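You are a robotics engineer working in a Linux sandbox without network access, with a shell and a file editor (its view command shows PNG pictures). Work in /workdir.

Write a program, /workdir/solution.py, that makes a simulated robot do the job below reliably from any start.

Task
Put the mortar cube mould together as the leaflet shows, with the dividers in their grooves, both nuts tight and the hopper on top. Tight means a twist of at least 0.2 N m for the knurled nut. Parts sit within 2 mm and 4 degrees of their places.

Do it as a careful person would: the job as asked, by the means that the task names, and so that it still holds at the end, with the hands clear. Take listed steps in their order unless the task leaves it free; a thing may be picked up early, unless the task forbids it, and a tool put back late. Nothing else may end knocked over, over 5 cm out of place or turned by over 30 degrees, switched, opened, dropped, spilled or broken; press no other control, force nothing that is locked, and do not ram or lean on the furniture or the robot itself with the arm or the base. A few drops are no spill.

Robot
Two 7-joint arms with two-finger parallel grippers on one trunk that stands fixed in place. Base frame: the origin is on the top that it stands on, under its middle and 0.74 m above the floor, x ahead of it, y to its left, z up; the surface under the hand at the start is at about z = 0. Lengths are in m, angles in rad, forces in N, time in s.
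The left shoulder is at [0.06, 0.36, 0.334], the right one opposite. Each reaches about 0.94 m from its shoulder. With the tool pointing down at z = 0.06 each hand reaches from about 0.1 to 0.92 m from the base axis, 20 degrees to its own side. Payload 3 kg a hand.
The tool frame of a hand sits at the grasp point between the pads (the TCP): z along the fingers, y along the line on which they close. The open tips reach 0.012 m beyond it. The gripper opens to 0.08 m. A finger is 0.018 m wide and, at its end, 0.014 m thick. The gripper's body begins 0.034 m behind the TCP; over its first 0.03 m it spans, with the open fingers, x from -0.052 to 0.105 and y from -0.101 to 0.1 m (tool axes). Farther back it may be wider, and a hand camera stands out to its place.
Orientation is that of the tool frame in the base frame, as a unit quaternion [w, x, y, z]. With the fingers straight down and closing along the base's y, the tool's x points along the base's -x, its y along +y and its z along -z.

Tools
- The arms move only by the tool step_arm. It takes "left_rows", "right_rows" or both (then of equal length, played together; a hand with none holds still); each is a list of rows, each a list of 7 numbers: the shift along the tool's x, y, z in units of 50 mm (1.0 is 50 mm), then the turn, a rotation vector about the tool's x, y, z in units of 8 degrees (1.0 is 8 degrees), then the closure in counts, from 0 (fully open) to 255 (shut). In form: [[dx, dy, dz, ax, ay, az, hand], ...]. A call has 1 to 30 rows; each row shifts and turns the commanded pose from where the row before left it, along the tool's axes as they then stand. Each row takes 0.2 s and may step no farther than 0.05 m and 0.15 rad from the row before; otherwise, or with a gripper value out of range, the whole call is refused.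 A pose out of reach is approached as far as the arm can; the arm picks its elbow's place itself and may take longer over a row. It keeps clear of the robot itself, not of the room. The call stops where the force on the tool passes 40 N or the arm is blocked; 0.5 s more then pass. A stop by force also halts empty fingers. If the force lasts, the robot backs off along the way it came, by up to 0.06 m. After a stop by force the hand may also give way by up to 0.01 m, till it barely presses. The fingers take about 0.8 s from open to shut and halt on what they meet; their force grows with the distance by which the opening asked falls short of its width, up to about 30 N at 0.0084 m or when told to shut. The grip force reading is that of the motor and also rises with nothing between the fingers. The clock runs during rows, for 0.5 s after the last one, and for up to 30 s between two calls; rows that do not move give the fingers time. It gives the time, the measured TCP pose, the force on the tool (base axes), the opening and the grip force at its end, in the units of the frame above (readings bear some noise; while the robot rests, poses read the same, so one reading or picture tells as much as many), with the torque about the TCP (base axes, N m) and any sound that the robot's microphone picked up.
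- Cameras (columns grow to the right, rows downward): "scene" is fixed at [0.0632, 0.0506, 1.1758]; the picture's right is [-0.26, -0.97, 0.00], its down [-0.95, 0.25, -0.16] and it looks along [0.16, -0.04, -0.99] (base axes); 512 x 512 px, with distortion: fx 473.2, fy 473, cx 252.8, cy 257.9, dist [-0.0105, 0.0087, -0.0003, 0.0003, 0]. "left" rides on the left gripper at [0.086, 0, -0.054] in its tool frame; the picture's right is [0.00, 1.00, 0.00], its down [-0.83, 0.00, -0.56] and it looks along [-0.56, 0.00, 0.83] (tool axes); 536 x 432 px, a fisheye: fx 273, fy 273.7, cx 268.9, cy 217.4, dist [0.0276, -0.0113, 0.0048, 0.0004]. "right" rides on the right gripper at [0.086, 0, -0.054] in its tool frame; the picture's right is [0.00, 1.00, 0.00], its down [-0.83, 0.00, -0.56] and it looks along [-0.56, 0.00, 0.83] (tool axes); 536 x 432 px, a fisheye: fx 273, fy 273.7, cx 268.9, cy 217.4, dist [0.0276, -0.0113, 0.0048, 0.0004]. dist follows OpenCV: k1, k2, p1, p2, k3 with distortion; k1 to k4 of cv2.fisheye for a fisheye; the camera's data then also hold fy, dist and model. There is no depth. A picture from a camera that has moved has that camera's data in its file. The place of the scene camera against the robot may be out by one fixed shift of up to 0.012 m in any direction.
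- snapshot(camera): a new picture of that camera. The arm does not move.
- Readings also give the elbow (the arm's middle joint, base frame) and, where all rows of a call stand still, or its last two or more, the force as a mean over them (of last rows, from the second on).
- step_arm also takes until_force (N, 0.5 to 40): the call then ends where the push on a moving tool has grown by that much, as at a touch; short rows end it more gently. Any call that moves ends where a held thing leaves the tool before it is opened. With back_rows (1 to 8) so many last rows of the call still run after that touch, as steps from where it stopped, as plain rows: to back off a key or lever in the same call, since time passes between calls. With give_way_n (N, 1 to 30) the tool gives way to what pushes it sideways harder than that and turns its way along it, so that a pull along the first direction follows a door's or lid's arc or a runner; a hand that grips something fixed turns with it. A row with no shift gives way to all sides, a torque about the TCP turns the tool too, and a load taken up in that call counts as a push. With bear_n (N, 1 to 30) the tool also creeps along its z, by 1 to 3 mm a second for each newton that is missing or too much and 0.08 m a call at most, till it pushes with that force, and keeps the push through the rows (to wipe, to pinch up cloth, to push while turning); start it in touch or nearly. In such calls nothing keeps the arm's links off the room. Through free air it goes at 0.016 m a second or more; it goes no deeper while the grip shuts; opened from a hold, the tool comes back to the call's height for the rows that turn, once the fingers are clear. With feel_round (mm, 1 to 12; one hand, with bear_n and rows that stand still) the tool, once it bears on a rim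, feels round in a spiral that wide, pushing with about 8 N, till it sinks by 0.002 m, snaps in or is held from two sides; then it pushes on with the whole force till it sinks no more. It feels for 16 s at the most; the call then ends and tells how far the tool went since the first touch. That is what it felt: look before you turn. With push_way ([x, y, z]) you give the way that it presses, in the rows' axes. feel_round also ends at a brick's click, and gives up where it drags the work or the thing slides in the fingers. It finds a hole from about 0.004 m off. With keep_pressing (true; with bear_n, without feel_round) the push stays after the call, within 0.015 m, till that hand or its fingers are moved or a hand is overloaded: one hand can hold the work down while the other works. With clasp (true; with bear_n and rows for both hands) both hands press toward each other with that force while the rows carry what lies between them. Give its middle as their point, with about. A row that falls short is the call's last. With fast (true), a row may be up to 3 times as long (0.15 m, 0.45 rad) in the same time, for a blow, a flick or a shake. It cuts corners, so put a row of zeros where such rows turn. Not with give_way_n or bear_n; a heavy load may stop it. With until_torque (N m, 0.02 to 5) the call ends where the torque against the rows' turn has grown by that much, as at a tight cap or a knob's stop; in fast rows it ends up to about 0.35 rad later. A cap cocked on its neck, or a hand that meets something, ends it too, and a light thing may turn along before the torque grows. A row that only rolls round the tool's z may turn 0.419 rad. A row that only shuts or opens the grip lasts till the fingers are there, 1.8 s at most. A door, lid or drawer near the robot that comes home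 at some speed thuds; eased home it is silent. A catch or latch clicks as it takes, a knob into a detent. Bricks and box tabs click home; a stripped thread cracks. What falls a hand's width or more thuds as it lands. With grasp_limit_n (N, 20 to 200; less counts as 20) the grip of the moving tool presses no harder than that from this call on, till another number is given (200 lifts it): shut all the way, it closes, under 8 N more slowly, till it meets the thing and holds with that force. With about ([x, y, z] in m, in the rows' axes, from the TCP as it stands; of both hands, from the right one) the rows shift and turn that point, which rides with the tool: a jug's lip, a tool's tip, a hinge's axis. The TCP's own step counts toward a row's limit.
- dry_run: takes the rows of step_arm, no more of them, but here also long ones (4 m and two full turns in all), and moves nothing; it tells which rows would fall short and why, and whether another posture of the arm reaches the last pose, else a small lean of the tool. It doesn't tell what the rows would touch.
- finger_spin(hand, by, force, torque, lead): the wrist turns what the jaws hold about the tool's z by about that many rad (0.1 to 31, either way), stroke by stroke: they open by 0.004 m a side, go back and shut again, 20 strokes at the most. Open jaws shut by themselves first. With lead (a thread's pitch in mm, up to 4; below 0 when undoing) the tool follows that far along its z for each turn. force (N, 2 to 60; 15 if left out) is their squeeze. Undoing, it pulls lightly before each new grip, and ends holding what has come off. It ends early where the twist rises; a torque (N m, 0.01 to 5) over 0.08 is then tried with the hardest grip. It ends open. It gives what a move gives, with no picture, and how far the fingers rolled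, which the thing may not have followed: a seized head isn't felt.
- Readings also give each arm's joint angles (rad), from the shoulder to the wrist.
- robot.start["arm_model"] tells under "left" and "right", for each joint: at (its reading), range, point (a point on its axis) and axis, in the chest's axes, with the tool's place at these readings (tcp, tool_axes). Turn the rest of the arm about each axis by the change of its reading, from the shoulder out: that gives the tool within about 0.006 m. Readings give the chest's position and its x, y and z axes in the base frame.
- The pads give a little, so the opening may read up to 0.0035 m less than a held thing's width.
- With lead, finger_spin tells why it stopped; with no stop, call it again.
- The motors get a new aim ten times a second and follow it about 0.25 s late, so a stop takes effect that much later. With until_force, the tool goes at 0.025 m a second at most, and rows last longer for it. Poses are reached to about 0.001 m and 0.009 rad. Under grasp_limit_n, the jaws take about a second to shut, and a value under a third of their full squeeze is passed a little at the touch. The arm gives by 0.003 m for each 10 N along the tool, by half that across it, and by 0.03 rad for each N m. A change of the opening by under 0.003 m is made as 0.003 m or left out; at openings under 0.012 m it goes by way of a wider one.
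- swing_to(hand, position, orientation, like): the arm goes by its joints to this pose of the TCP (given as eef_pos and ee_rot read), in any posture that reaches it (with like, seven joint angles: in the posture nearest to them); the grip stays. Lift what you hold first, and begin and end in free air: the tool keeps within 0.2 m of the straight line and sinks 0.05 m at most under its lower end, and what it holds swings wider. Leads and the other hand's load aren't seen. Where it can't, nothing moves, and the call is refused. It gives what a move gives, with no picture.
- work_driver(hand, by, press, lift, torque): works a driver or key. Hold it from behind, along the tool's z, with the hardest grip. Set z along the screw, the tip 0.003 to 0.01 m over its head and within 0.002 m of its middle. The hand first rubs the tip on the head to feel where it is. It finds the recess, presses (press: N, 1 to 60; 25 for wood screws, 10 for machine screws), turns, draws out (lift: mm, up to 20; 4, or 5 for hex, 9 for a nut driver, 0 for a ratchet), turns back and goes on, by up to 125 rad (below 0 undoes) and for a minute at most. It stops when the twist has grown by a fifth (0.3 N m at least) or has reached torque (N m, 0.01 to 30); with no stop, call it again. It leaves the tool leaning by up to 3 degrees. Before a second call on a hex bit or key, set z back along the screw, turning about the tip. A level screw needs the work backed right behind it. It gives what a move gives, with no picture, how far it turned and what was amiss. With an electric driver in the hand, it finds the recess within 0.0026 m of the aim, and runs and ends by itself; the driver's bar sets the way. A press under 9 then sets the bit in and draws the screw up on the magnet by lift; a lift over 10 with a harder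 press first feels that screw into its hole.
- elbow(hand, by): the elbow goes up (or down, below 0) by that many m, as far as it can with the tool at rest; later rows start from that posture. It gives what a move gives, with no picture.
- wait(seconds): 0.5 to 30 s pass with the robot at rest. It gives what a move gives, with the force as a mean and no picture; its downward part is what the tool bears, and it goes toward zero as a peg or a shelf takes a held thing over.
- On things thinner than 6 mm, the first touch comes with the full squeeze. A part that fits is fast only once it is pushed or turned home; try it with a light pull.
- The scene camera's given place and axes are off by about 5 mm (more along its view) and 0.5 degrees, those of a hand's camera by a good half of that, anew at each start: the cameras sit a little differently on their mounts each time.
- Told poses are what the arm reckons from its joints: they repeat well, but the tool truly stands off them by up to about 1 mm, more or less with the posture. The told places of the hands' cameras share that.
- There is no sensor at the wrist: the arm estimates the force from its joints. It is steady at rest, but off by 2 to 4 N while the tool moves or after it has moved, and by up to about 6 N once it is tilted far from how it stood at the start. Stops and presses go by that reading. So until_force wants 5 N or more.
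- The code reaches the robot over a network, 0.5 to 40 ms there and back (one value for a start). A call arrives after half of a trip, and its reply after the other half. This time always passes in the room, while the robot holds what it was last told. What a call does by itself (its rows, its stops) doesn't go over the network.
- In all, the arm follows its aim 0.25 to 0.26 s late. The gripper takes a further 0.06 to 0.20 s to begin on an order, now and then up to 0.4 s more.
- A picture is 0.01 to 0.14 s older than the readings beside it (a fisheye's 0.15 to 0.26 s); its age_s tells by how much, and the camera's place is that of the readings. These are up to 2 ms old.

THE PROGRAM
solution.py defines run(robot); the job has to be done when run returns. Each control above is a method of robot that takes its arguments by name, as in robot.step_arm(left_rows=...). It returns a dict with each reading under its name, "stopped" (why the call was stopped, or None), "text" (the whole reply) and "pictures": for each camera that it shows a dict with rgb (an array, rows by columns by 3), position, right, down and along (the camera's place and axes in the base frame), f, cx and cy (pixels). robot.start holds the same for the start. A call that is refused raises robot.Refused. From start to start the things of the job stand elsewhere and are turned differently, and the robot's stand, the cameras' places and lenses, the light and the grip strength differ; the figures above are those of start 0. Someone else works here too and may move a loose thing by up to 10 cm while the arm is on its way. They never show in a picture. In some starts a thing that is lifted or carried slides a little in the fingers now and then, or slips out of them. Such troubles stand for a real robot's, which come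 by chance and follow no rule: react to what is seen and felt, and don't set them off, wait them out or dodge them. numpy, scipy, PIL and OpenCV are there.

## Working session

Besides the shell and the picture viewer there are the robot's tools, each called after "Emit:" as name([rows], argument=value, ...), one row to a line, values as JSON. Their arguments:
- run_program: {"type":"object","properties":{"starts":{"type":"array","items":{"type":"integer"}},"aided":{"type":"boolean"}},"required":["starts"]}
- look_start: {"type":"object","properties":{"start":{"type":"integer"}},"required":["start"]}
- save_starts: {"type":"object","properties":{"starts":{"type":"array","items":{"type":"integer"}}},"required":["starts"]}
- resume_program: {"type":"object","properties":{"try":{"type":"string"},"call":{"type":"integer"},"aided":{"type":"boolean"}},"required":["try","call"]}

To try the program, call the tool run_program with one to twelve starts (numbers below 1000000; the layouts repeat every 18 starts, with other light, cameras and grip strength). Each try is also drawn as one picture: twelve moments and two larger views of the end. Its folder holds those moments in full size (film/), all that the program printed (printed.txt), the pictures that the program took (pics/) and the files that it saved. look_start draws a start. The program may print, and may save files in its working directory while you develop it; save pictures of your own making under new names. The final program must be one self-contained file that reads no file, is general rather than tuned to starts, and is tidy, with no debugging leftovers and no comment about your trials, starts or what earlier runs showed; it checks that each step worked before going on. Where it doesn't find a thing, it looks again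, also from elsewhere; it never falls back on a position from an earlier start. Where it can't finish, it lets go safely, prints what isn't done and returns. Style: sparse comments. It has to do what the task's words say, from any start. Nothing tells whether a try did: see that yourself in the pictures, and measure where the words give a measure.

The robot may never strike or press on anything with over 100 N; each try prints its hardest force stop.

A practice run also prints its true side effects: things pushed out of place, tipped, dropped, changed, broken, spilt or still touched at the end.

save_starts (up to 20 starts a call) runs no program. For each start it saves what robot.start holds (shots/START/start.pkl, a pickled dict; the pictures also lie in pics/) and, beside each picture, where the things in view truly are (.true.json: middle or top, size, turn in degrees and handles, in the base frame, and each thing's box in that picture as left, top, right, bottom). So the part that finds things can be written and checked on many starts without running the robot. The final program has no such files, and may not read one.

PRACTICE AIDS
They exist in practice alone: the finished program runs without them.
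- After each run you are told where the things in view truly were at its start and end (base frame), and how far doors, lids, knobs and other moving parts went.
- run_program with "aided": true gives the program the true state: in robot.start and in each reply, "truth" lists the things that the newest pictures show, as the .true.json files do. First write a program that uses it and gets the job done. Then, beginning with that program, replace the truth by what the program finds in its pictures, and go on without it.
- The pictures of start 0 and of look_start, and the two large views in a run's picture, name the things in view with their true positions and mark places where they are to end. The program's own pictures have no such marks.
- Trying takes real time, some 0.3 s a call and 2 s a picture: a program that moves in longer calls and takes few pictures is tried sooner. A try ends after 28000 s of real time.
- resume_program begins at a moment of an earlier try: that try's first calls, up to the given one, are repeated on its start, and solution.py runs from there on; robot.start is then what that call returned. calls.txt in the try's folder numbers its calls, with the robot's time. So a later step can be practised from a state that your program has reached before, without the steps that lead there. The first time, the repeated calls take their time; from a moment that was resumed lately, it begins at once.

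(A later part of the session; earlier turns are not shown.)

```bash
cd /workdir && ls && wc -l src/*.py && cat mk.sh res.sh && cat src/a_geom.py src/b_shapes.py
```

```text
__pycache__
exp
mk.sh
pics
res.sh
runs
shots
solution.py
src
start0
tmp
  186 src/a_geom.py
  156 src/b_shapes.py
  252 src/c_view.py
  244 src/c_viewfind.py
  152 src/d_arm.py
  332 src/e_robot.py
  239 src/f_plan.py
  420 src/g_job.py
 1981 total
#!/bin/sh
cd /workdir; cat src/*.py exp/rec.py exp/rec2.py "$@" > solution.py; python -m pyflakes solution.py 2>/dev/null | head; python -m py_compile solution.py
#!/bin/sh
# res.sh 010_start21/c505 [extra.py]
cd /workdir; sed "s#RESUME#$1#" exp/res.py > tmp/res_.py; shift; ./mk.sh tmp/res_.py "$@"
"""Assembles the six-gang mortar cube mould with two arms and their hand cameras."""
import copy
import itertools

import cv2
import numpy as np
from scipy.optimize import least_squares
from scipy.spatial import cKDTree
from scipy.spatial.transform import Rotation

MM = 1e-3
DEG = np.pi / 180
HANDS = ("left", "right")


# ---------------------------------------------------------------- frames

def rot(v):
    return cv2.Rodrigues(np.array(v, float))[0]


def rotvec(R):
    return Rotation.from_matrix(R[:3, :3]).as_rotvec()


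def frame(p=(0, 0, 0), R=None):
    T = np.eye(4)
    T[:3, 3] = p
    if R is not None:
        T[:3, :3] = R
    return T


def flat(x, y, z=0.0, yaw=0.0):
    return frame((x, y, z), rot((0, 0, yaw)))


def inv(T):
    return frame(-T[:3, :3].T @ T[:3, 3], T[:3, :3].T)


def apply(T, P):
    return np.asarray(P, float) @ T[:3, :3].T + T[:3, 3]


def nudge(v):
    return frame(v[:3], rot(v[3:]))


def six(T):
    return np.r_[T[:3, 3], rotvec(T)]


def shifted(T, d):
    return frame(d) @ T


def raised(T, dz):
    return frame((0, 0, dz)) @ T


def spun(T, angle):
    return frame(T[:3, 3], rot((0, 0, angle)) @ T[:3, :3])


def yaw_of(T):
    return np.arctan2(T[1, 0], T[0, 0])


def tilt_of(T):
    return np.arccos(np.clip(T[2, 2], -1, 1))


def levelled(T, z):
    return flat(*T[:2, 3], z, yaw_of(T))


def wrap(a, period=2 * np.pi):
    return (a + period / 2) % period - period / 2


def apart(A, B):
    return np.linalg.norm(A[:3, 3] - B[:3, 3]), np.linalg.norm(rotvec(A[:3, :3].T @ B[:3, :3]))


def between(A, B, s):
    turn = rotvec(A[:3, :3].T @ B[:3, :3])
    return frame(A[:3, 3] + s * (B[:3, 3] - A[:3, 3]), A[:3, :3] @ rot(s * turn))


def unit(v):
    return v / (np.linalg.norm(v, axis=-1, keepdims=True) + 1e-12)


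HALF_TURN = flat(0, 0, 0, np.pi)
DOWN = frame(R=np.diag([-1.0, 1.0, -1.0]))


def pitched(a):
    return frame(R=rot((0, a, 0)))


class Shape:
    """Boxes (for sight lines and clearance) and edges (for fitting) of a rigid thing, given in mm."""

    def __init__(self, spacing=2.0):
        self.spacing = spacing
        self.boxes = np.zeros((0, 2, 3))
        self.points = np.zeros((0, 3))
        self.tangents = np.zeros((0, 3))
        self.edge_ids = np.zeros(0, int)
        self.radii = np.zeros(0)
        self.hull = None

    def bounds(self):
        return self.extent() if self.hull is None else self.hull

    def extent(self):
        return np.array([[self.boxes[:, 0].min(0), self.boxes[:, 1].max(0)]])

    def join(self, other, T):
        """Takes in another shape whose frame T lies square to this one's."""
        self.boxes = np.concatenate([self.boxes, np.sort(apply(T, other.boxes), axis=1)])
        self.points = np.vstack([self.points, apply(T, other.points)])
        self.tangents = np.vstack([self.tangents, other.tangents @ T[:3, :3].T])
        self.edge_ids = np.r_[self.edge_ids, other.edge_ids + self.edge_ids.max(initial=-1) + 1]
        self.radii = np.r_[self.radii, other.radii]

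    def box(self, x, y, z):
        corners = np.sort(np.array([x, y, z], float).T, axis=0) * MM
        self.boxes = np.concatenate([self.boxes, corners[None]])

    def _add(self, points, tangents, radius=0.0):
        n = len(points)
        self.points = np.vstack([self.points, points * MM])
        self.tangents = np.vstack([self.tangents, unit(np.broadcast_to(tangents, (n, 3)))])
        self.edge_ids = np.r_[self.edge_ids, np.full(n, self.edge_ids.max(initial=-1) + 1)]
        self.radii = np.r_[self.radii, np.full(n, radius * MM)]

    def line(self, a, b, radius=0.0):
        a, b = np.array(a, float), np.array(b, float)
        n = max(1, int(np.linalg.norm(b - a) / self.spacing - 0.37))
        self._add(a + np.outer((np.arange(n) + 1) / (n + 1), b - a), b - a, radius)

    def loop(self, outline, z):
        for a, b in zip(outline, outline[1:] + outline[:1]):
            self.line((*a, z), (*b, z))

    def prism(self, outline, z0, z1):
        self.loop(outline, z0)
        self.loop(outline, z1)
        for p in outline:
            self.line((*p, z0), (*p, z1))

    def ring(self, x, y, z, r):
        n = max(14, int(2 * np.pi * r / self.spacing))
        a = np.arange(n) * 2 * np.pi / n
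        self._add(np.c_[x + r * np.cos(a), y + r * np.sin(a), np.full(n, z)],
                  np.c_[-np.sin(a), np.cos(a), np.zeros(n)])

    def rod(self, x, y, z0, z1, r):
        for side in (r, -r):
            self.line((x, y, z0), (x, y, z1), side)

    def outline_from(self, eye):
        """Edge points, with those of round rods moved to the outline seen from eye."""
        sight = self.points - eye
        return self.points + self.radii[:, None] * unit(np.cross(self.tangents, sight))


def rectangle(a, b):
    return [(a, b), (-a, b), (-a, -b), (a, -b)]


def hidden_by(boxes, T, eye, P, shrink=0.25 * MM):
    """Which points lie behind one of the boxes, whose frame is T."""
    back = inv(T)
    e = apply(back, eye)
    d = (apply(back, P) - e).T
    d = (1 / np.where(np.abs(d) < 1e-9, 1e-9, d)).astype(np.float32)
    low, high = (boxes[:, 0] + shrink - e).astype(np.float32), (boxes[:, 1] - shrink - e).astype(np.float32)
    near, far = 0, 1
    for k in range(3):
        t0, t1 = low[:, k, None] * d[k], high[:, k, None] * d[k]
        near, far = np.maximum(near, np.minimum(t0, t1)), np.minimum(far, np.maximum(t0, t1))
    return (near < far).any(0)


# ---------------------------------------------------------------- the kit and the hand, in mm

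PLATE = 15
STUD_X, STUD_TOP, DOWEL_Y, DOWEL_TOP = 98, 76, 54, 28
WALL_HEIGHT = 40
GROOVES = (-72, -24, 24, 72)
RACK_SLOTS = (-57, -19, 19, 57)
RACK_FLOOR = 6
SHEET = (420, 297)
SHEET_LEAN = 54 * DEG


def base_shape():
    s = Shape()
    s.box((-118.9, 118.9), (-74.2, 74.2), (0, PLATE))
    s.loop(rectangle(118.9, 74.2), PLATE)
    s.loop(rectangle(119.6, 74.8), 0.3)
    for x in (STUD_X, -STUD_X):
        s.rod(x, 0, PLATE + 1, STUD_TOP - 1, 2.85)
        s.box((x - 2.1, x + 2.1), (-2.1, 2.1), (PLATE, STUD_TOP))
        for y in (DOWEL_Y, -DOWEL_Y):
            s.rod(x, y, PLATE, DOWEL_TOP - 3, 2.9)
            s.ring(x, y, DOWEL_TOP, 1.7)
            s.box((x - 2, x + 2), (y - 2, y + 2), (PLATE, DOWEL_TOP - 2))
    s.hull = s.boxes + np.array([[-1, -1, 0], [1, 1, 0]]) * MM
    return s


def wall_shape(grooved):
    """A wall with grooves in none of its faces, in the +y one or in both."""
    s = Shape()
    grooves = [p for g in GROOVES for p in ((g - 4.45, 7), (g - 4.45, 4), (g + 4.45, 4), (g + 4.45, 7))]
    front, back = ([(-109, 7), *grooves * (grooved > k), (109, 7)] for k in range(2))
    s.prism(front + [(-x, -y) for x, y in back], 0, WALL_HEIGHT)
    s.box((-109, 109), (-4 if grooved > 1 else -7, 4 if grooved else 7), (0, WALL_HEIGHT))
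    for a, b in zip([-109] + [g + 4.45 for g in GROOVES], [g - 4.45 for g in GROOVES] + [109]):
        s.box((a, b), (-7, 7), (0, WALL_HEIGHT))
    for x in (STUD_X, -STUD_X):
        s.ring(x, 0, WALL_HEIGHT, 3.25)
    return s


def divider_shape():
    s = Shape(1.5)
    s.box((-22.3, 22.3), (-3.85, 3.85), (0, 40))
    s.prism(rectangle(22.3, 3.85), 0, 40)
    return s


def rack_shape():
    s = Shape()
    s.box((-29.8, 29.8), (-77.9, 77.9), (0, RACK_FLOOR))
    s.loop(rectangle(29.8, 77.9), 0)
    for a, b in zip([-77.9] + [y + 4.5 for y in RACK_SLOTS], [y - 4.5 for y in RACK_SLOTS] + [77.9]):
        s.box((-29.8, 29.8), (a, b), (0, 18))
        s.loop([(29.8, a), (29.8, b), (-29.8, b), (-29.8, a)], 18)
    return s


def clamp_shape():
    s = Shape()
    s.box((-68.3, 68.3), (-10, 10), (8, 18))
    s.loop(rectangle(68.3, 10), 18)
    s.ring(0, 0, 18, 3.25)
    for p in rectangle(68.3, 10):
        s.line((*p, 0), (*p, 18))
    for e in (1, -1):
        s.box((e * 62.3, e * 68.3), (-10, 10), (0, 18))
        s.line((-62.3, e * 10, 8), (62.3, e * 10, 8))
        s.loop([(e * 62.3, 10), (e * 68.3, 10), (e * 68.3, -10), (e * 62.3, -10)], 0)
    s.hull = s.boxes
    return s


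def nut_shape():
    s, r = Shape(1.5), 13.2
    s.ring(0, 0, 17, r - 0.3)
    s.ring(0, 0, 0.3, r - 0.3)
    s.ring(0, 0, 17, 3)
    s.rod(0, 0, 1, 16, r)
    for a in np.arange(15, 90, 15) * DEG:
        x, y = (r - 0.3) * np.cos(a), (r - 0.3) * np.sin(a)
        s.box((-x, x), (-y, y), (0.3, 17))
    return s


def hopper_shape():
    s = Shape()
    s.prism(rectangle(71, 50), 10, 39)
    s.prism(rectangle(68.1, 47), 7, 39)
    s.loop(rectangle(83, 64.7), 10)
    for e in (1, -1):
        s.box((e * 68.1, e * 71), (-50, 50), (7, 39))
        s.box((-71, 71), (e * 47, e * 50), (7, 39))
        s.box((e * 68.1, e * 83), (-64.7, 64.7), (7, 10))
        s.box((-83, 83), (e * 47, e * 64.7), (7, 10))
        s.box((-83, 83), (e * 62.5, e * 64.7), (0, 10))
        s.line((-83, e * 65.3, 0), (83, e * 65.3, 0))
        s.line((e * 83, -62, 7), (e * 83, 62, 7))
    s.hull = s.boxes
    return s


def leaflet_shape():
    """The sheet on its stand: x runs from its foot to the back; the stand is taken as stairs."""
    s = Shape(4.0)
    w, back, top = SHEET[0] / 2, SHEET[1] * np.cos(SHEET_LEAN), SHEET[1] * np.sin(SHEET_LEAN)
    corners = [(0, -w, 3), (0, w, 3), (back, w, top + 3), (back, -w, top + 3)]
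    for a, b in zip(corners, corners[1:] + corners[:1]):
        s.line(a, b)
    for k in np.arange(1, 12) / 12:
        s.box((k * back + 4, back), (-w + 2, w - 2), (0, k * top))
    return s


SHAPES = {"base": base_shape(), "wall": wall_shape(0), "side wall": wall_shape(1), "middle wall": wall_shape(2),
          "divider": divider_shape(), "rack": rack_shape(), "clamp bar": clamp_shape(), "nut": nut_shape(),
          "hopper": hopper_shape(), "leaflet": leaflet_shape()}
REVERSIBLE = ("middle wall", "side wall", "divider", "nut")


def resting(kind, pose):
    """The pose of a part centred on the origin, lying on the face that is lowest in the given pose."""
    up = np.argmax(np.abs(pose[2, :3]))
    z, x = np.eye(3)[up] * np.sign(pose[2, up]), np.eye(3)[0 if up else 2]
    T = frame(R=np.array([x, np.cross(z, x), z]))
    corners = apply(T, SHAPES[kind].extent()[0])
    return shifted(T, -np.r_[corners.mean(0)[:2], corners[:, 2].min()])


def lowest(boxes, poses):
    up = poses[:, None, 2, :3]
    return poses[:, 2, 3] + np.minimum(up * boxes[:, 0], up * boxes[:, 1]).sum(2).min(1)


def boxes_of(*rows):
    s = Shape()
    for row in rows:
        s.box(*row)
    return s.boxes


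# A finger from its pad outward: half width, from and to along the closing line, from and to along the tool.
FINGER = [(9, 0, 15, -12, 12), (10, 6, 22, -24, -4), (11, 10, 28, -40, -18), (11, 0, 28, -40, -32)]
PALM = boxes_of(((-32, 29), (-104, 104), (-110, -35)))
HAND = boxes_of(((-22, 22), (-103, 103), (-107, -35)), ((-53, 33), (-24, 24), (-110, -34)),
                ((62, 108), (-19, 19), (-85, -44)), ((30, 70), (-10, 10), (-100, -55)))
MAST = boxes_of(((-50, 50), (-32, 32), (0, 55)), ((-32, 32), (-50, 50), (0, 55)), ((-38, 38), (-34, 34), (0, 100)),
                ((-110, 73), (-29, 29), (98, 135)), ((-55, 20), (-26, 26), (130, 300)),
                ((-95, -10), (-26, 26), (300, 500)), ((-180, -45), (-35, 35), (500, 1000)))
PEDESTAL = boxes_of(((-150, 45), (-96, 96), (0, 16)), ((-135, 55), (-72, 72), (0, 95)))
LEAFLET_SHEET = boxes_of(((0, SHEET[1] + 4), (-SHEET[0] / 2 - 2, SHEET[0] / 2 + 2), (-60, 3)))
LEAFLET_STAND = boxes_of(((120, 260), (-SHEET[0] / 2, SHEET[0] / 2), (0, 170)))
ROOM_WALL = boxes_of(((0, 500), (-2000, 2000), (-500, 2000)))
```

```bash
cd /workdir && cat src/c_view.py src/c_viewfind.py
```

```text
# ---------------------------------------------------------------- pictures and edge fitting

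class Thing:
    """A shape at a pose: in the base frame, or in the tool frame of the hand that holds it."""

    def __init__(self, kind, pose, shape=None):
        self.kind, self.pose = kind, pose
        self.shape = shape or SHAPES[kind]
        self.hand = None
        self.seat = None
        self.astray = self.lost = self.tight = False

    @property
    def xy(self):
        return self.pose[:2, 3]

    def step(self, v):
        """Shifts it and turns it about its own origin, along the axes in which its pose is given."""
        self.pose = frame(self.pose[:3, 3] + v[:3], rot(v[3:]) @ self.pose[:3, :3])


def finger_boxes(opening, margin=0.0):
    fingers = Shape()
    for s in (1, -1):
        for x, y0, y1, z0, z1 in FINGER:
            inner = opening / MM / 2 + y0 - (margin if y0 else 0)
            fingers.box((-x - margin, x + margin), (s * inner, s * (opening / MM / 2 + y1 + margin)),
                        (z0, z1 + margin))
    return fingers.boxes


def hand_boxes(opening):
    return np.concatenate([finger_boxes(opening), HAND])


class View:
    """A picture, its camera and what of the robot is in the way."""

    def __init__(self, picture, trim, bench, tool, opening, balls):
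        self.rgb = np.asarray(picture["rgb"]).astype(np.float32)
        self.smooth = cv2.GaussianBlur(np.sqrt(self.rgb + 8) * 20, (0, 0), 0.6)
        self.focal = np.array([picture["f"], picture.get("fy", picture["f"])])
        self.centre = np.array([picture["cx"], picture["cy"]])
        self.dist = np.array(picture.get("dist", np.zeros(5)), float)
        self.fisheye = picture.get("model") == "fisheye"
        u, _, vt = np.linalg.svd(np.array([picture["right"], picture["down"], picture["along"]]).T)
        self.told = frame(picture["position"], u @ vt)
        self.trim, self.bench, self.tool, self.opening = trim, bench, tool, opening
        self.free = self._free_pixels(balls)

    @property
    def pose(self):
        return self.told @ self.trim

    @property
    def eye(self):
        return self.pose[:3, 3]

    def _free_pixels(self, balls):
        h, w = self.rgb.shape[:2]
        free = np.zeros((h, w), np.uint8)
        free[3:-3, 3:-3] = 1
        if self.fisheye:
            v, u = np.mgrid[:h, :w]
            free[np.hypot(u - w / 2, v - h / 2) > 0.535 * w] = 0
        if balls is not None:
            sight = apply(inv(self.pose), balls[:, :3])
            reach = np.linalg.norm(sight, axis=1)
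            for uv, z, d, r in zip(self.project(balls[:, :3]), sight[:, 2], reach, balls[:, 3]):
                if z > 0.15 * d and d > r and np.abs(uv).max() < 3000:
                    size = self.focal[0] * np.arcsin(r / d) * (1.12 if self.fisheye else (d / z) ** 2)
                    cv2.circle(free, (int(uv[0]), int(uv[1])), int(size), 0, -1)
        return free

    def project(self, P):
        C = apply(inv(self.pose), P)
        k = self.dist
        if self.fisheye:
            r = np.hypot(C[..., 0], C[..., 1]) + 1e-12
            a = np.minimum(np.arctan2(r, C[..., 2]), 1.6)
            b = a * a
            xy = C[..., :2] * (a * (1 + b * (k[0] + b * (k[1] + b * (k[2] + b * k[3])))) / r)[..., None]
        else:
            xy = C[..., :2] / np.maximum(C[..., 2:], 1e-3)
            b = np.minimum((xy * xy).sum(-1, keepdims=True), 1.5)
            xy = xy * (1 + b * (k[0] + b * k[1]))
        return xy * self.focal + self.centre

    def shows(self, P, uv=None):
        """Which points fall on the picture with no part of the robot before them."""
        uv = self.project(P) if uv is None else uv
        h, w = self.free.shape
        u, v = np.clip(uv[:, 0], 0, w - 1).astype(int), np.clip(uv[:, 1], 0, h - 1).astype(int)
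        ok = self.free[v, u] > 0
        if self.tool is not None and ok.any():
            boxes = np.concatenate([finger_boxes(self.opening, 1.5), PALM])
            ok[ok] = ~hidden_by(boxes, self.tool, self.eye, P[ok], 0)
        return ok

    def sample(self, uv, image=None):
        image = self.smooth if image is None else image
        return cv2.remap(image, uv.astype(np.float32), None, cv2.INTER_CUBIC, borderMode=cv2.BORDER_REPLICATE)

    def place(self, thing):
        return self.tool @ thing.pose if thing.hand else thing.pose


EDGE_FLOOR = 2.0


class Edges:
    """The edges of a thing that a view should show, and the picture's steps across them."""

    STEP = 0.5

    def __init__(self, view, thing, others=(), reach=4.0, crowd=2.5):
        self.view, self.thing = view, thing
        T, shape = view.place(thing), thing.shape
        local = shape.outline_from(apply(inv(T), view.eye))
        P = apply(T, local)
        uv = view.project(P)
        keep = np.flatnonzero(view.shows(P, uv))
        for other in [thing] + [o for o in others if o is not thing]:
            if len(keep) and len(other.shape.boxes) and (view.tool is not None or not other.hand):
                shrink = 0.25 * MM if other is thing else 0.1 * MM
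                keep = keep[~hidden_by(other.shape.boxes, view.place(other), view.eye, P[keep], shrink)]
        along = (view.project(P[keep] + shape.tangents[keep] @ T[:3, :3].T * 1e-4) - uv[keep]) * 1e4
        length = np.linalg.norm(along, axis=1) * shape.spacing * MM
        along = unit(along)
        normal = along[:, ::-1] * (1, -1)
        good = length > 0.25
        if len(keep) > 1 and crowd:
            i, j = cKDTree(uv[keep]).query_pairs(crowd + min(np.median(length), 6) / 2, output_type="ndarray").T
            gap = uv[keep][j] - uv[keep][i]
            ids = shape.edge_ids[keep]
            across = np.abs((gap * normal[i]).sum(1))
            close = (ids[i] != ids[j]) & (np.abs((along[i] * along[j]).sum(1)) > 0.9) & (across < crowd) & (across > 0.7)
            good[i[close]] = good[j[close]] = False
        self.index = keep[good]
        self.local, self.uv, self.normal = local[self.index], uv[self.index], normal[good]
        self.length = np.minimum(length[good], 4.0)
        self.leeway = np.clip(0.5 * MM * view.focal[0] / np.linalg.norm(P[self.index] - view.eye, axis=1), 1, 2)
        self.offsets = np.arange(-reach - 1, reach + 1.01, self.STEP)
        self.strength = np.zeros((len(self.index), len(self.offsets)))
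        if len(self.index):
            across = self.uv[:, None] + self.offsets[None, :, None] * self.normal[:, None]
            colour = sum(view.sample(across + s * along[good][:, None]) for s in (-1.2, 0, 1.2)) / 3
            slope = np.gradient(colour, self.STEP, axis=1)
            grey = slope.mean(2, keepdims=True)
            self.strength = np.sqrt(grey[..., 0] ** 2 + 3 * ((slope - grey) ** 2).mean(2))

    def __len__(self):
        return len(self.index)

    def jacobian(self):
        """Shift of each point across its edge, per step of the thing and of the camera."""
        view, T = self.view, self.view.place(self.thing)
        P = apply(T, self.local)
        grad = np.stack([((view.project(P + e * 1e-5) - self.uv) * self.normal).sum(1) for e in np.eye(3)], 1) * 1e5
        R = self.thing.pose[:3, :3]
        own, cam = grad @ T[:3, :3] @ R.T, grad @ view.pose[:3, :3]
        return (np.c_[own, np.cross(self.local @ R.T, own)],
                -np.c_[cam, np.cross(apply(inv(view.pose), P), cam)])

    def peaks(self, count=3):
        s = self.strength
        a, b, c = s[:, :-2], s[:, 1:-1], s[:, 2:]
        height = np.where((b > a) & (b >= c) & (b > EDGE_FLOOR), b, 0)
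        best = np.argsort(-height, axis=1)[:, :count]
        at = self.offsets[1:-1] + self.STEP * 0.5 * (a - c) / np.minimum(a - 2 * b + c, -1e-6)
        return np.take_along_axis(at, best, 1), np.take_along_axis(height, best, 1)

    def found(self):
        at, height = self.peaks()
        return ((np.abs(at) < self.leeway[:, None]) & (height > 1.3 * EDGE_FLOOR)).any(1)


def support(views, thing, others=()):
    """The share of a thing's edges that the views show in place, and their length in pixels.

    The edges that fix it along each axis on which it may have moved count apart, and the worst share is given."""
    edges = [e for e in (Edges(view, thing, others, 2.5) for view in views) if len(e)]
    if not edges:
        return 0.0, 0.0
    length, found = np.concatenate([e.length for e in edges]), np.concatenate([e.found() for e in edges])
    pull = unit(np.concatenate([e.jacobian()[0][:, :3] for e in edges]))
    weight = length[:, None] * (pull[:, ::2] if thing.hand else pull @ thing.pose[:3, :3]) ** 2
    return ((found @ weight + 8 * np.average(found, weights=length)) / (weight.sum(0) + 8)).min(), length.sum()


def search(views, thing, others, steps, reach):
    """Moves a thing by the one of the steps (six numbers each) that lays it on most edges."""
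    score = np.zeros(len(steps))
    for view in views:
        e = Edges(view, thing, others, reach)
        if not len(e):
            continue
        rows = np.arange(len(e))[::max(1, len(e) // 250)]
        s = e.strength[rows]
        s = s / (s + 6)
        s = s - cv2.blur(s, (13, 1))
        s = cv2.blur(s, (3, 1))
        s[:, [0, -1]] = 0
        at = (steps @ e.jacobian()[0][rows].T - e.offsets[0]) / e.STEP
        at = np.clip(np.rint(at), 0, len(e.offsets) - 1).astype(int)
        score += s[np.arange(len(rows)), at] @ e.length[rows] * len(e) / len(rows)
    size = np.linalg.norm(steps / (np.abs(steps).max(0) + 1e-9), axis=1)
    thing.step(steps[np.argmax(score * (1 - 0.03 * size ** 2) - 1e-6 * size)])


def grid(*axes):
    """All steps within (range, pitch) on each of six axes; None keeps an axis still."""
    lines = [np.arange(-round(a[0] / a[1]), round(a[0] / a[1]) + 1) * a[1] if a else [0.0] for a in axes]
    return np.stack(np.meshgrid(*lines, indexing="ij"), -1).reshape(-1, 6)


def fit(views, free, others=(), trim_sigma=None, widths=(2.5, 1.5, 1.0)):
    """Lays the edges of things on the pictures' edges; free lists (thing, six standard deviations).

    With trim_sigma, the mount of the views' camera is fitted as well. Returns the covariance."""
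    sigma = np.concatenate([s for _, s in free] + [np.zeros(6) if trim_sigma is None else trim_sigma])
    prior = 1 / np.maximum(sigma, 1e-9) ** 2
    scene = list(others) + [t for t, _ in free if t not in others]
    moved = np.zeros(len(sigma))
    H = np.diag(prior)
    for width in widths:
        rows = []
        for view, (k, (thing, _)) in itertools.product(views, enumerate(free)):
            e = Edges(view, thing, scene, 1.5 * width + 1)
            if len(e):
                J = np.zeros((len(e), len(sigma)))
                J[:, 6 * k:6 * k + 6], J[:, -6:] = e.jacobian()
                rows.append((J, *e.peaks(), e.length / 6))
        if not rows:
            break
        J, at, height, length = (np.concatenate(part) for part in zip(*rows))
        step = np.zeros(len(sigma))
        for scale in width * np.array([1, 1, 0.8, 0.8, 0.6, 0.6, 0.6]):
            miss = at - (J @ step)[:, None]
            weight = height / (height + 6) / (1 + (miss / scale) ** 2) ** 2
            pick = np.arange(len(J)), np.argmax(weight, axis=1)
            w = weight[pick] * length
            H = J.T @ (J * w[:, None]) + np.diag(prior)
            step = np.linalg.solve(H, J.T @ (w * at[pick]) - prior * moved)
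        moved += step
        for k, (thing, _) in enumerate(free):
            thing.step(step[6 * k:6 * k + 6])
        if trim_sigma is not None:
            views[0].trim[:] = views[0].trim @ nudge(step[-6:])
    return np.linalg.inv(H)


# ---------------------------------------------------------------- finding things by colour and outline

def ramp(x, zero, one):
    return np.clip((x - zero) / (one - zero), 0, 1)


def shade(name, colour):
    """How well colours fit a material; they come as logarithms against the bench's colour."""
    light, red, yellow = colour.mean(-1), colour[..., 0] - colour[..., 1], colour[..., 1] - colour[..., 2]
    blue = ramp(-red - yellow, 0.3, 0.6)
    steel = ramp(-red - yellow, 0.05, 0.16) * (1 - blue) * ramp(light, -0.9, -0.5)
    white = ramp(light, 0.15, 0.5) * ramp(yellow + red, 0.15, 0.0) * (1 - blue)
    brass = ramp(yellow, 0.15, 0.35) * ramp(red - yellow, 0.1, -0.1)
    return {"red": ramp(red - 0.5 * np.maximum(yellow, 0), 0.15, 0.4), "blue": blue, "wood": ramp(yellow, 0.06, 0.18),
            "brass": brass, "bright brass": brass * ramp(light, -0.7, 0.1),
            "steel": steel, "white": white, "bright steel": np.maximum(white, steel * ramp(light, -0.6, 0.1))}[name]


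# Seen from above: material, height, half sizes of the patch and of its hole, width of the band round it (mm).
LOOKS = {"leaflet": ("white", 8, (12, 208), None, 24), "base": ("steel", 15, (119, 74), None, 12),
         "hopper": ("blue", 14, (83, 65), (64, 43), 12), "rack": ("wood", 18, (30, 78), None, 12),
         "wall": ("bright steel", 40, (109, 7), None, 10),
         "clamp bar": ("red", 18, (68, 10), None, 10), "nut": ("brass", 17, (11, 11), None, 12),
         "divider": ("bright brass", 46, (22, 4), None, 9)}
CELL = 3 * MM


def behind_sheet(leaflet, eye, P):
    back = inv(leaflet.pose @ pitched(-SHEET_LEAN))
    e, p = apply(back, eye), apply(back, P)
    hit = e + (p - e) * (e[2] / np.maximum(e[2] - p[:, 2], 1e-6))[:, None]
    return (p[:, 2] < 0) & (np.abs(hit[:, 1]) < SHEET[0] * MM / 2) & (hit[:, 0] > 0) & (hit[:, 0] < SHEET[1] * MM)


def overhead(views, xs, ys, z, leaflet=None):
    """The colours on a level grid, each from the views that look most steeply at it; and where they are known."""
    P = np.stack(np.broadcast_arrays(xs[None], ys[:, None], z), -1).reshape(-1, 3)
    colour, weight = np.zeros((len(P), 3)), np.zeros(len(P))
    for view in views:
        steep = unit(view.eye - P)[:, 2]
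        i = np.flatnonzero(steep > 0.55)
        if leaflet:
            i = i[~behind_sheet(leaflet, view.eye, P[i])]
        uv = view.project(P[i])
        ok = view.shows(P[i], uv)
        i, uv = i[ok], np.rint(uv[ok]).astype(int)
        w = steep[i] ** 16 / view.eye[2] ** 2
        colour[i] += w[:, None] * np.log((view.rgb[uv[:, 1], uv[:, 0]] + 4) / (view.bench + 4))
        weight[i] += w
    shape = len(ys), len(xs)
    return (colour / (weight[:, None] + 1e-12)).reshape(*shape, 3), (weight > 0).reshape(shape)


def summit(a, b, c):
    return 0.5 * (a - c) / np.minimum(a - 2 * b + c, -1e-6)


def square(xy, reach):
    return [(v - reach, v + reach) for v in xy]


def patches(views, look, area, leaflet=None, count=12, turns=(0, np.pi / 2)):
    """Places (score, x, y, yaw) within the area where a patch stands out from the band round it."""
    material, height, half, hole, band = look
    size = int((np.hypot(*half) + band) * MM / CELL) + 2
    (x0, x1), (y0, y1) = area
    xs, ys = np.arange(x0 - size * CELL, x1 + size * CELL, CELL), np.arange(y0 - size * CELL, y1 + size * CELL, CELL)
    colour, known = overhead(views, xs, ys, height * MM, leaflet)
    value, known = (shade(material, colour) * known).astype(np.float32), known.astype(np.float32)
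    if look is LOOKS["leaflet"]:
        value = cv2.morphologyEx(value, cv2.MORPH_CLOSE, np.ones((9, 45), np.uint8).T)
    u, v = np.meshgrid(*[np.arange(-size, size + 1) * CELL / MM] * 2)
    best, best_yaw = np.zeros(value.shape), np.zeros(value.shape)
    n = int(turns[1] * max(half) / 7)
    for yaw in turns[0] + np.arange(-n, n + 1) * turns[1] / (n + 0.5):
        a, b = u * np.cos(yaw) + v * np.sin(yaw), v * np.cos(yaw) - u * np.sin(yaw)
        out = np.maximum(np.abs(a) - half[0], np.abs(b) - half[1])
        if hole:
            out = np.maximum(out, -np.maximum(np.abs(a) - hole[0], np.abs(b) - hole[1]))
        inside, around = ramp(out, 1.5, -1.5) * (out > -20), ramp(out, 0, 3) * (out < band)
        if look is LOOKS["leaflet"]:
            around = around * (a < half[0])
        elif half[0] > 4 * half[1]:
            around = around * np.where(np.abs(b) < half[1], 3, 1)
        inside, around = inside / inside.sum(), around / around.sum()
        score = cv2.filter2D(value, -1, (inside - around).astype(np.float32), borderType=cv2.BORDER_CONSTANT)
        best_yaw[score > best] = yaw
        best = np.maximum(best, score)
    peak = (best >= cv2.dilate(best, np.ones((9, 9)))) & (best > 0.15)
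    rows, columns = np.array(np.nonzero(peak[size:-size, size:-size])) + size
    order = np.argsort(-best[rows, columns])[:count]
    return [(best[i, j], xs[j] + CELL * summit(*best[i, j - 1:j + 2]), ys[i] + CELL * summit(*best[i - 1:i + 2, j]),
             best_yaw[i, j]) for i, j in zip(rows[order], columns[order])]


def bench_colour(views):
    x, y = np.meshgrid(np.arange(0.1, 0.45, 0.01), np.arange(-0.45, 0.5, 0.01))
    P = np.c_[x.ravel(), y.ravel(), np.zeros(x.size)]
    seen = [view.project(P)[view.shows(P)].astype(int) for view in views]
    return np.median(np.concatenate([view.rgb[uv[:, 1], uv[:, 0]] for view, uv in zip(views, seen)]), 0)


KIT = {"leaflet": 1, "base": 1, "hopper": 1, "rack": 2, "wall": 3, "clamp bar": 2, "nut": 2, "divider": 8}
BENCH = ((-0.14, 0.8), (-0.8, 0.92))
ON_BENCH = np.array([6 * MM, 6 * MM, 0, 0, 0, 4 * DEG])
TRIM = np.array([3 * MM, 3 * MM, 5 * MM] + [0.3 * DEG] * 3)


def steepest(views, thing, count):
    """The views that show a thing best."""
    def worth(view):
        sight = view.eye - thing.pose[:3, 3]
        corners = apply(thing.pose, thing.shape.points[::len(thing.shape.points) // 20 + 1])
        return view.shows(corners).mean() * unit(sight)[2] ** 3 / np.linalg.norm(sight)
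    return [v for w, v in sorted(((worth(v), v) for v in views), key=lambda pair: -pair[0])[:count] if w > 0]


def lay_on(views, thing, others, span=8 * MM, turn=4 * DEG):
    """Finds the exact place of a thing that stands level and is known roughly."""
    if not views:
        return
    size = np.abs(thing.shape.bounds()).max()
    pixel = min(np.linalg.norm(v.eye - thing.pose[:3, 3]) / v.focal[0] for v in views)
    turn = 0 if thing.kind == "nut" and tilt_of(thing.pose) < 0.5 else turn
    while span > 1.5 * pixel:
        pitch = max(0.7 * pixel, span / 8)
        steps = grid((span, pitch), (span, pitch), None, None, None, (turn, max(pitch / size, turn / 8)) if turn else None)
        search(views, thing, others, steps, min(40, (span + turn * size) / pixel + 3))
        span, turn = span / 3, turn / 3
    fit(views, [(thing, ON_BENCH * (1, 1, 1, 1, 1, turn > 0))], others)


def rough_trim(views, things, leaflet):
    """Corrects a camera's mount so that its views agree on where the patches of colour are."""
    rows = []
    for (k, thing), view in itertools.product(enumerate(things), views):
        look = LOOKS[thing.kind]
        outline = apply(thing.pose, [(x * MM, y * MM, 0.02) for x, y in rectangle(*look[2])])
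        if unit(view.eye - outline)[:, 2].min() > 0.7 and view.shows(outline).all():
            for score, x, y, _ in patches([view], look, square(thing.xy, 0.015), leaflet, 1, (yaw_of(thing.pose), 0.08)):
                if score > 0.5:
                    rows.append((k, view.told, unit(apply(inv(view.pose), (x, y, look[1] * MM))), look[1] * MM))
    if len(rows) < 8:
        return
    index, told, sight, height = (np.array(column) for column in zip(*rows))

    def misses(v):
        cameras = told @ nudge(v * TRIM)
        way = np.einsum("nij,nj->ni", cameras[:, :3, :3], sight)
        xy = cameras[:, :2, 3] + way[:, :2] * ((height - cameras[:, 2, 3]) / way[:, 2])[:, None]
        same = index[:, None] == index
        return np.r_[(xy - same @ xy / same.sum(1)[:, None]).ravel() / (1.5 * MM), v]

    views[0].trim[:] = nudge(least_squares(misses, np.zeros(6), loss="soft_l1").x * TRIM)


def tell_wall(views, wall):
    """How plainly the +y and the -y face of a wall show grooves."""
    depth = np.zeros(2)
    for (side, y), view in itertools.product(enumerate((5.3, -5.3)), views):
        for sign, places in ((1, GROOVES), (-1, (-86, -48, 0, 48, 86))):
            P = apply(view.place(wall), np.array([(x, v, WALL_HEIGHT) for x in places for v in (y, 0)]) * MM)
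            grey = view.sample(view.project(P)[None])[0].mean(1)
            seen = view.shows(P).reshape(-1, 2).all(1)
            if seen.any():
                depth[side] += sign * np.mean((grey[1::2] - grey[::2])[seen]) / len(views)
    return depth


def label_contrast(view, base, others):
    """How much more patterned the middle of the base's -y face is than its flanks; None if it is hidden."""
    x = np.arange(-85, 86, 1.0)
    P = apply(base, np.array([(u, -75, z) for z in (6, 8, 10) for u in x]) * MM)
    seen = view.shows(P)
    for other in others:
        seen &= ~hidden_by(other.shape.boxes, other.pose, view.eye, P)
    grey = view.sample(view.project(P).reshape(3, -1, 2)).mean(2)
    pattern = np.abs(cv2.blur(grey, (2, 1)) - cv2.blur(grey, (9, 1))).ravel()
    middle, flanks = np.tile(np.abs(x) < 33, 3) & seen, np.tile(np.abs(x) > 43, 3) & seen
    return np.median(pattern[middle]) / np.median(pattern[flanks]) if min(middle.sum(), flanks.sum()) > 100 else None


def overlap(a, b):
    if {a.kind, b.kind} == {"divider", "rack"} or b.kind == "leaflet" != a.kind:
        return False
    other = Obstacles()
    other.add(b.shape.extent() * (1, 1, 10), levelled(b.pose, 0), 0)
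    return other.to_boxes(a.shape.extent() * (1, 1, 10), levelled(a.pose, 0)[None])[0] < -3 * MM


def spot(kind, views, area, things, count):
    """Up to count things of a kind that stand in the area, apart from the things known."""
    leaflet = next((t for t in things if t.kind == "leaflet"), None)
    slots = [t.pose @ frame((0, y * MM, RACK_FLOOR * MM)) for t in things if t.kind == "rack" for y in RACK_SLOTS]
    found, robot = [], Obstacles()
    for boxes, y in ((MAST[:2], 0), (PEDESTAL, 0.36), (PEDESTAL, -0.36)):
        robot.add(boxes, flat(0.06 * (y != 0), y), 0)
    for score, x, y, yaw in patches(views, LOOKS[kind], area, leaflet, 3 * count + 6,
                                    (0, 0.7 if kind == "leaflet" else np.pi / 2)):
        thing = Thing(kind, flat(x, y, 0, yaw))
        if kind == "leaflet":
            thing.pose = thing.pose @ frame((-0.012, 0, 0))
        if kind == "divider":
            thing.pose = next((T for T in slots if np.linalg.norm(T[:2, 3] - (x, y)) < 0.014), thing.pose)
        known = things + [t for _, t in found]
        if robot.to_boxes(thing.shape.extent(), thing.pose[None])[0] < -0.012 or any(overlap(thing, t) for t in known):
            continue
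        best = steepest(views, thing, 3)
        lay_on(best, thing, known, 0.02 if kind == "leaflet" else 4 * MM, 3 * DEG)
        share = support(best, thing, known)[0]
        DEBUG.append((kind, score, share, thing))
        if score + share > 0.85:
            found.append((score + share, thing))
        if sum(worth > 1.2 for worth, _ in found) == count:
            break
    return [thing for _, thing in sorted(found, key=lambda pair: -pair[0])[:count]]
DEBUG = []

IN_HAND = np.array([1 * MM, 0.6 * MM, 0.6 * MM, 0.3 * DEG, 0.5 * DEG, 0.3 * DEG])


def feel(view, thing, others):
    """Finds how a held thing lies in the fingers, where it may have slid down or swung; returns the support."""
    sigma = IN_HAND * (1, 1, 1, 6 if thing.kind == "hopper" else 1, 1, 1)
    size = np.abs(thing.shape.bounds()).max()
    slides = np.concatenate([np.outer(np.arange(1.5, 16, 0.3) * MM, np.r_[way, 0, 0, 0])
                             for way in (unit(-view.tool[2, :3] * (1, 0, 1)), (0, 0, 1))])
    wide = grid((4 * MM, 0.3 * MM), None, (4.5 * MM, 0.3 * MM), None, (3 * DEG, max(0.4 * DEG, 0.3 * MM / size)), None)
    trials = [(thing.pose, None, 0), (thing.pose, wide * (0.8, 1, 0.5, 1, 0.4, 1), 0.1), (thing.pose, slides, 0.12)]
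    trials += [(frame((0, 0, slide * MM)) @ pitched(swing * DEG) @ thing.pose, wide, 0.32)
               for swing in (2, -2, 6, -6, 11, -11, 17, -17, 24, -24) for slide in (2, 9)]
    best = (-1, None, 0)
    for thing.pose, steps, doubt in trials:
        if best[0] > 0.82 - doubt:
            break
        if steps is not None:
            search([view], thing, others, steps, 50 if steps is slides else 26)
        fit([view], [(thing, sigma)], others)
        share = support([view], thing, others)[0]
        best = max(best, (share - doubt, thing.pose, share), key=lambda trial: trial[0])
    thing.pose = best[1]
    return best[2]
```

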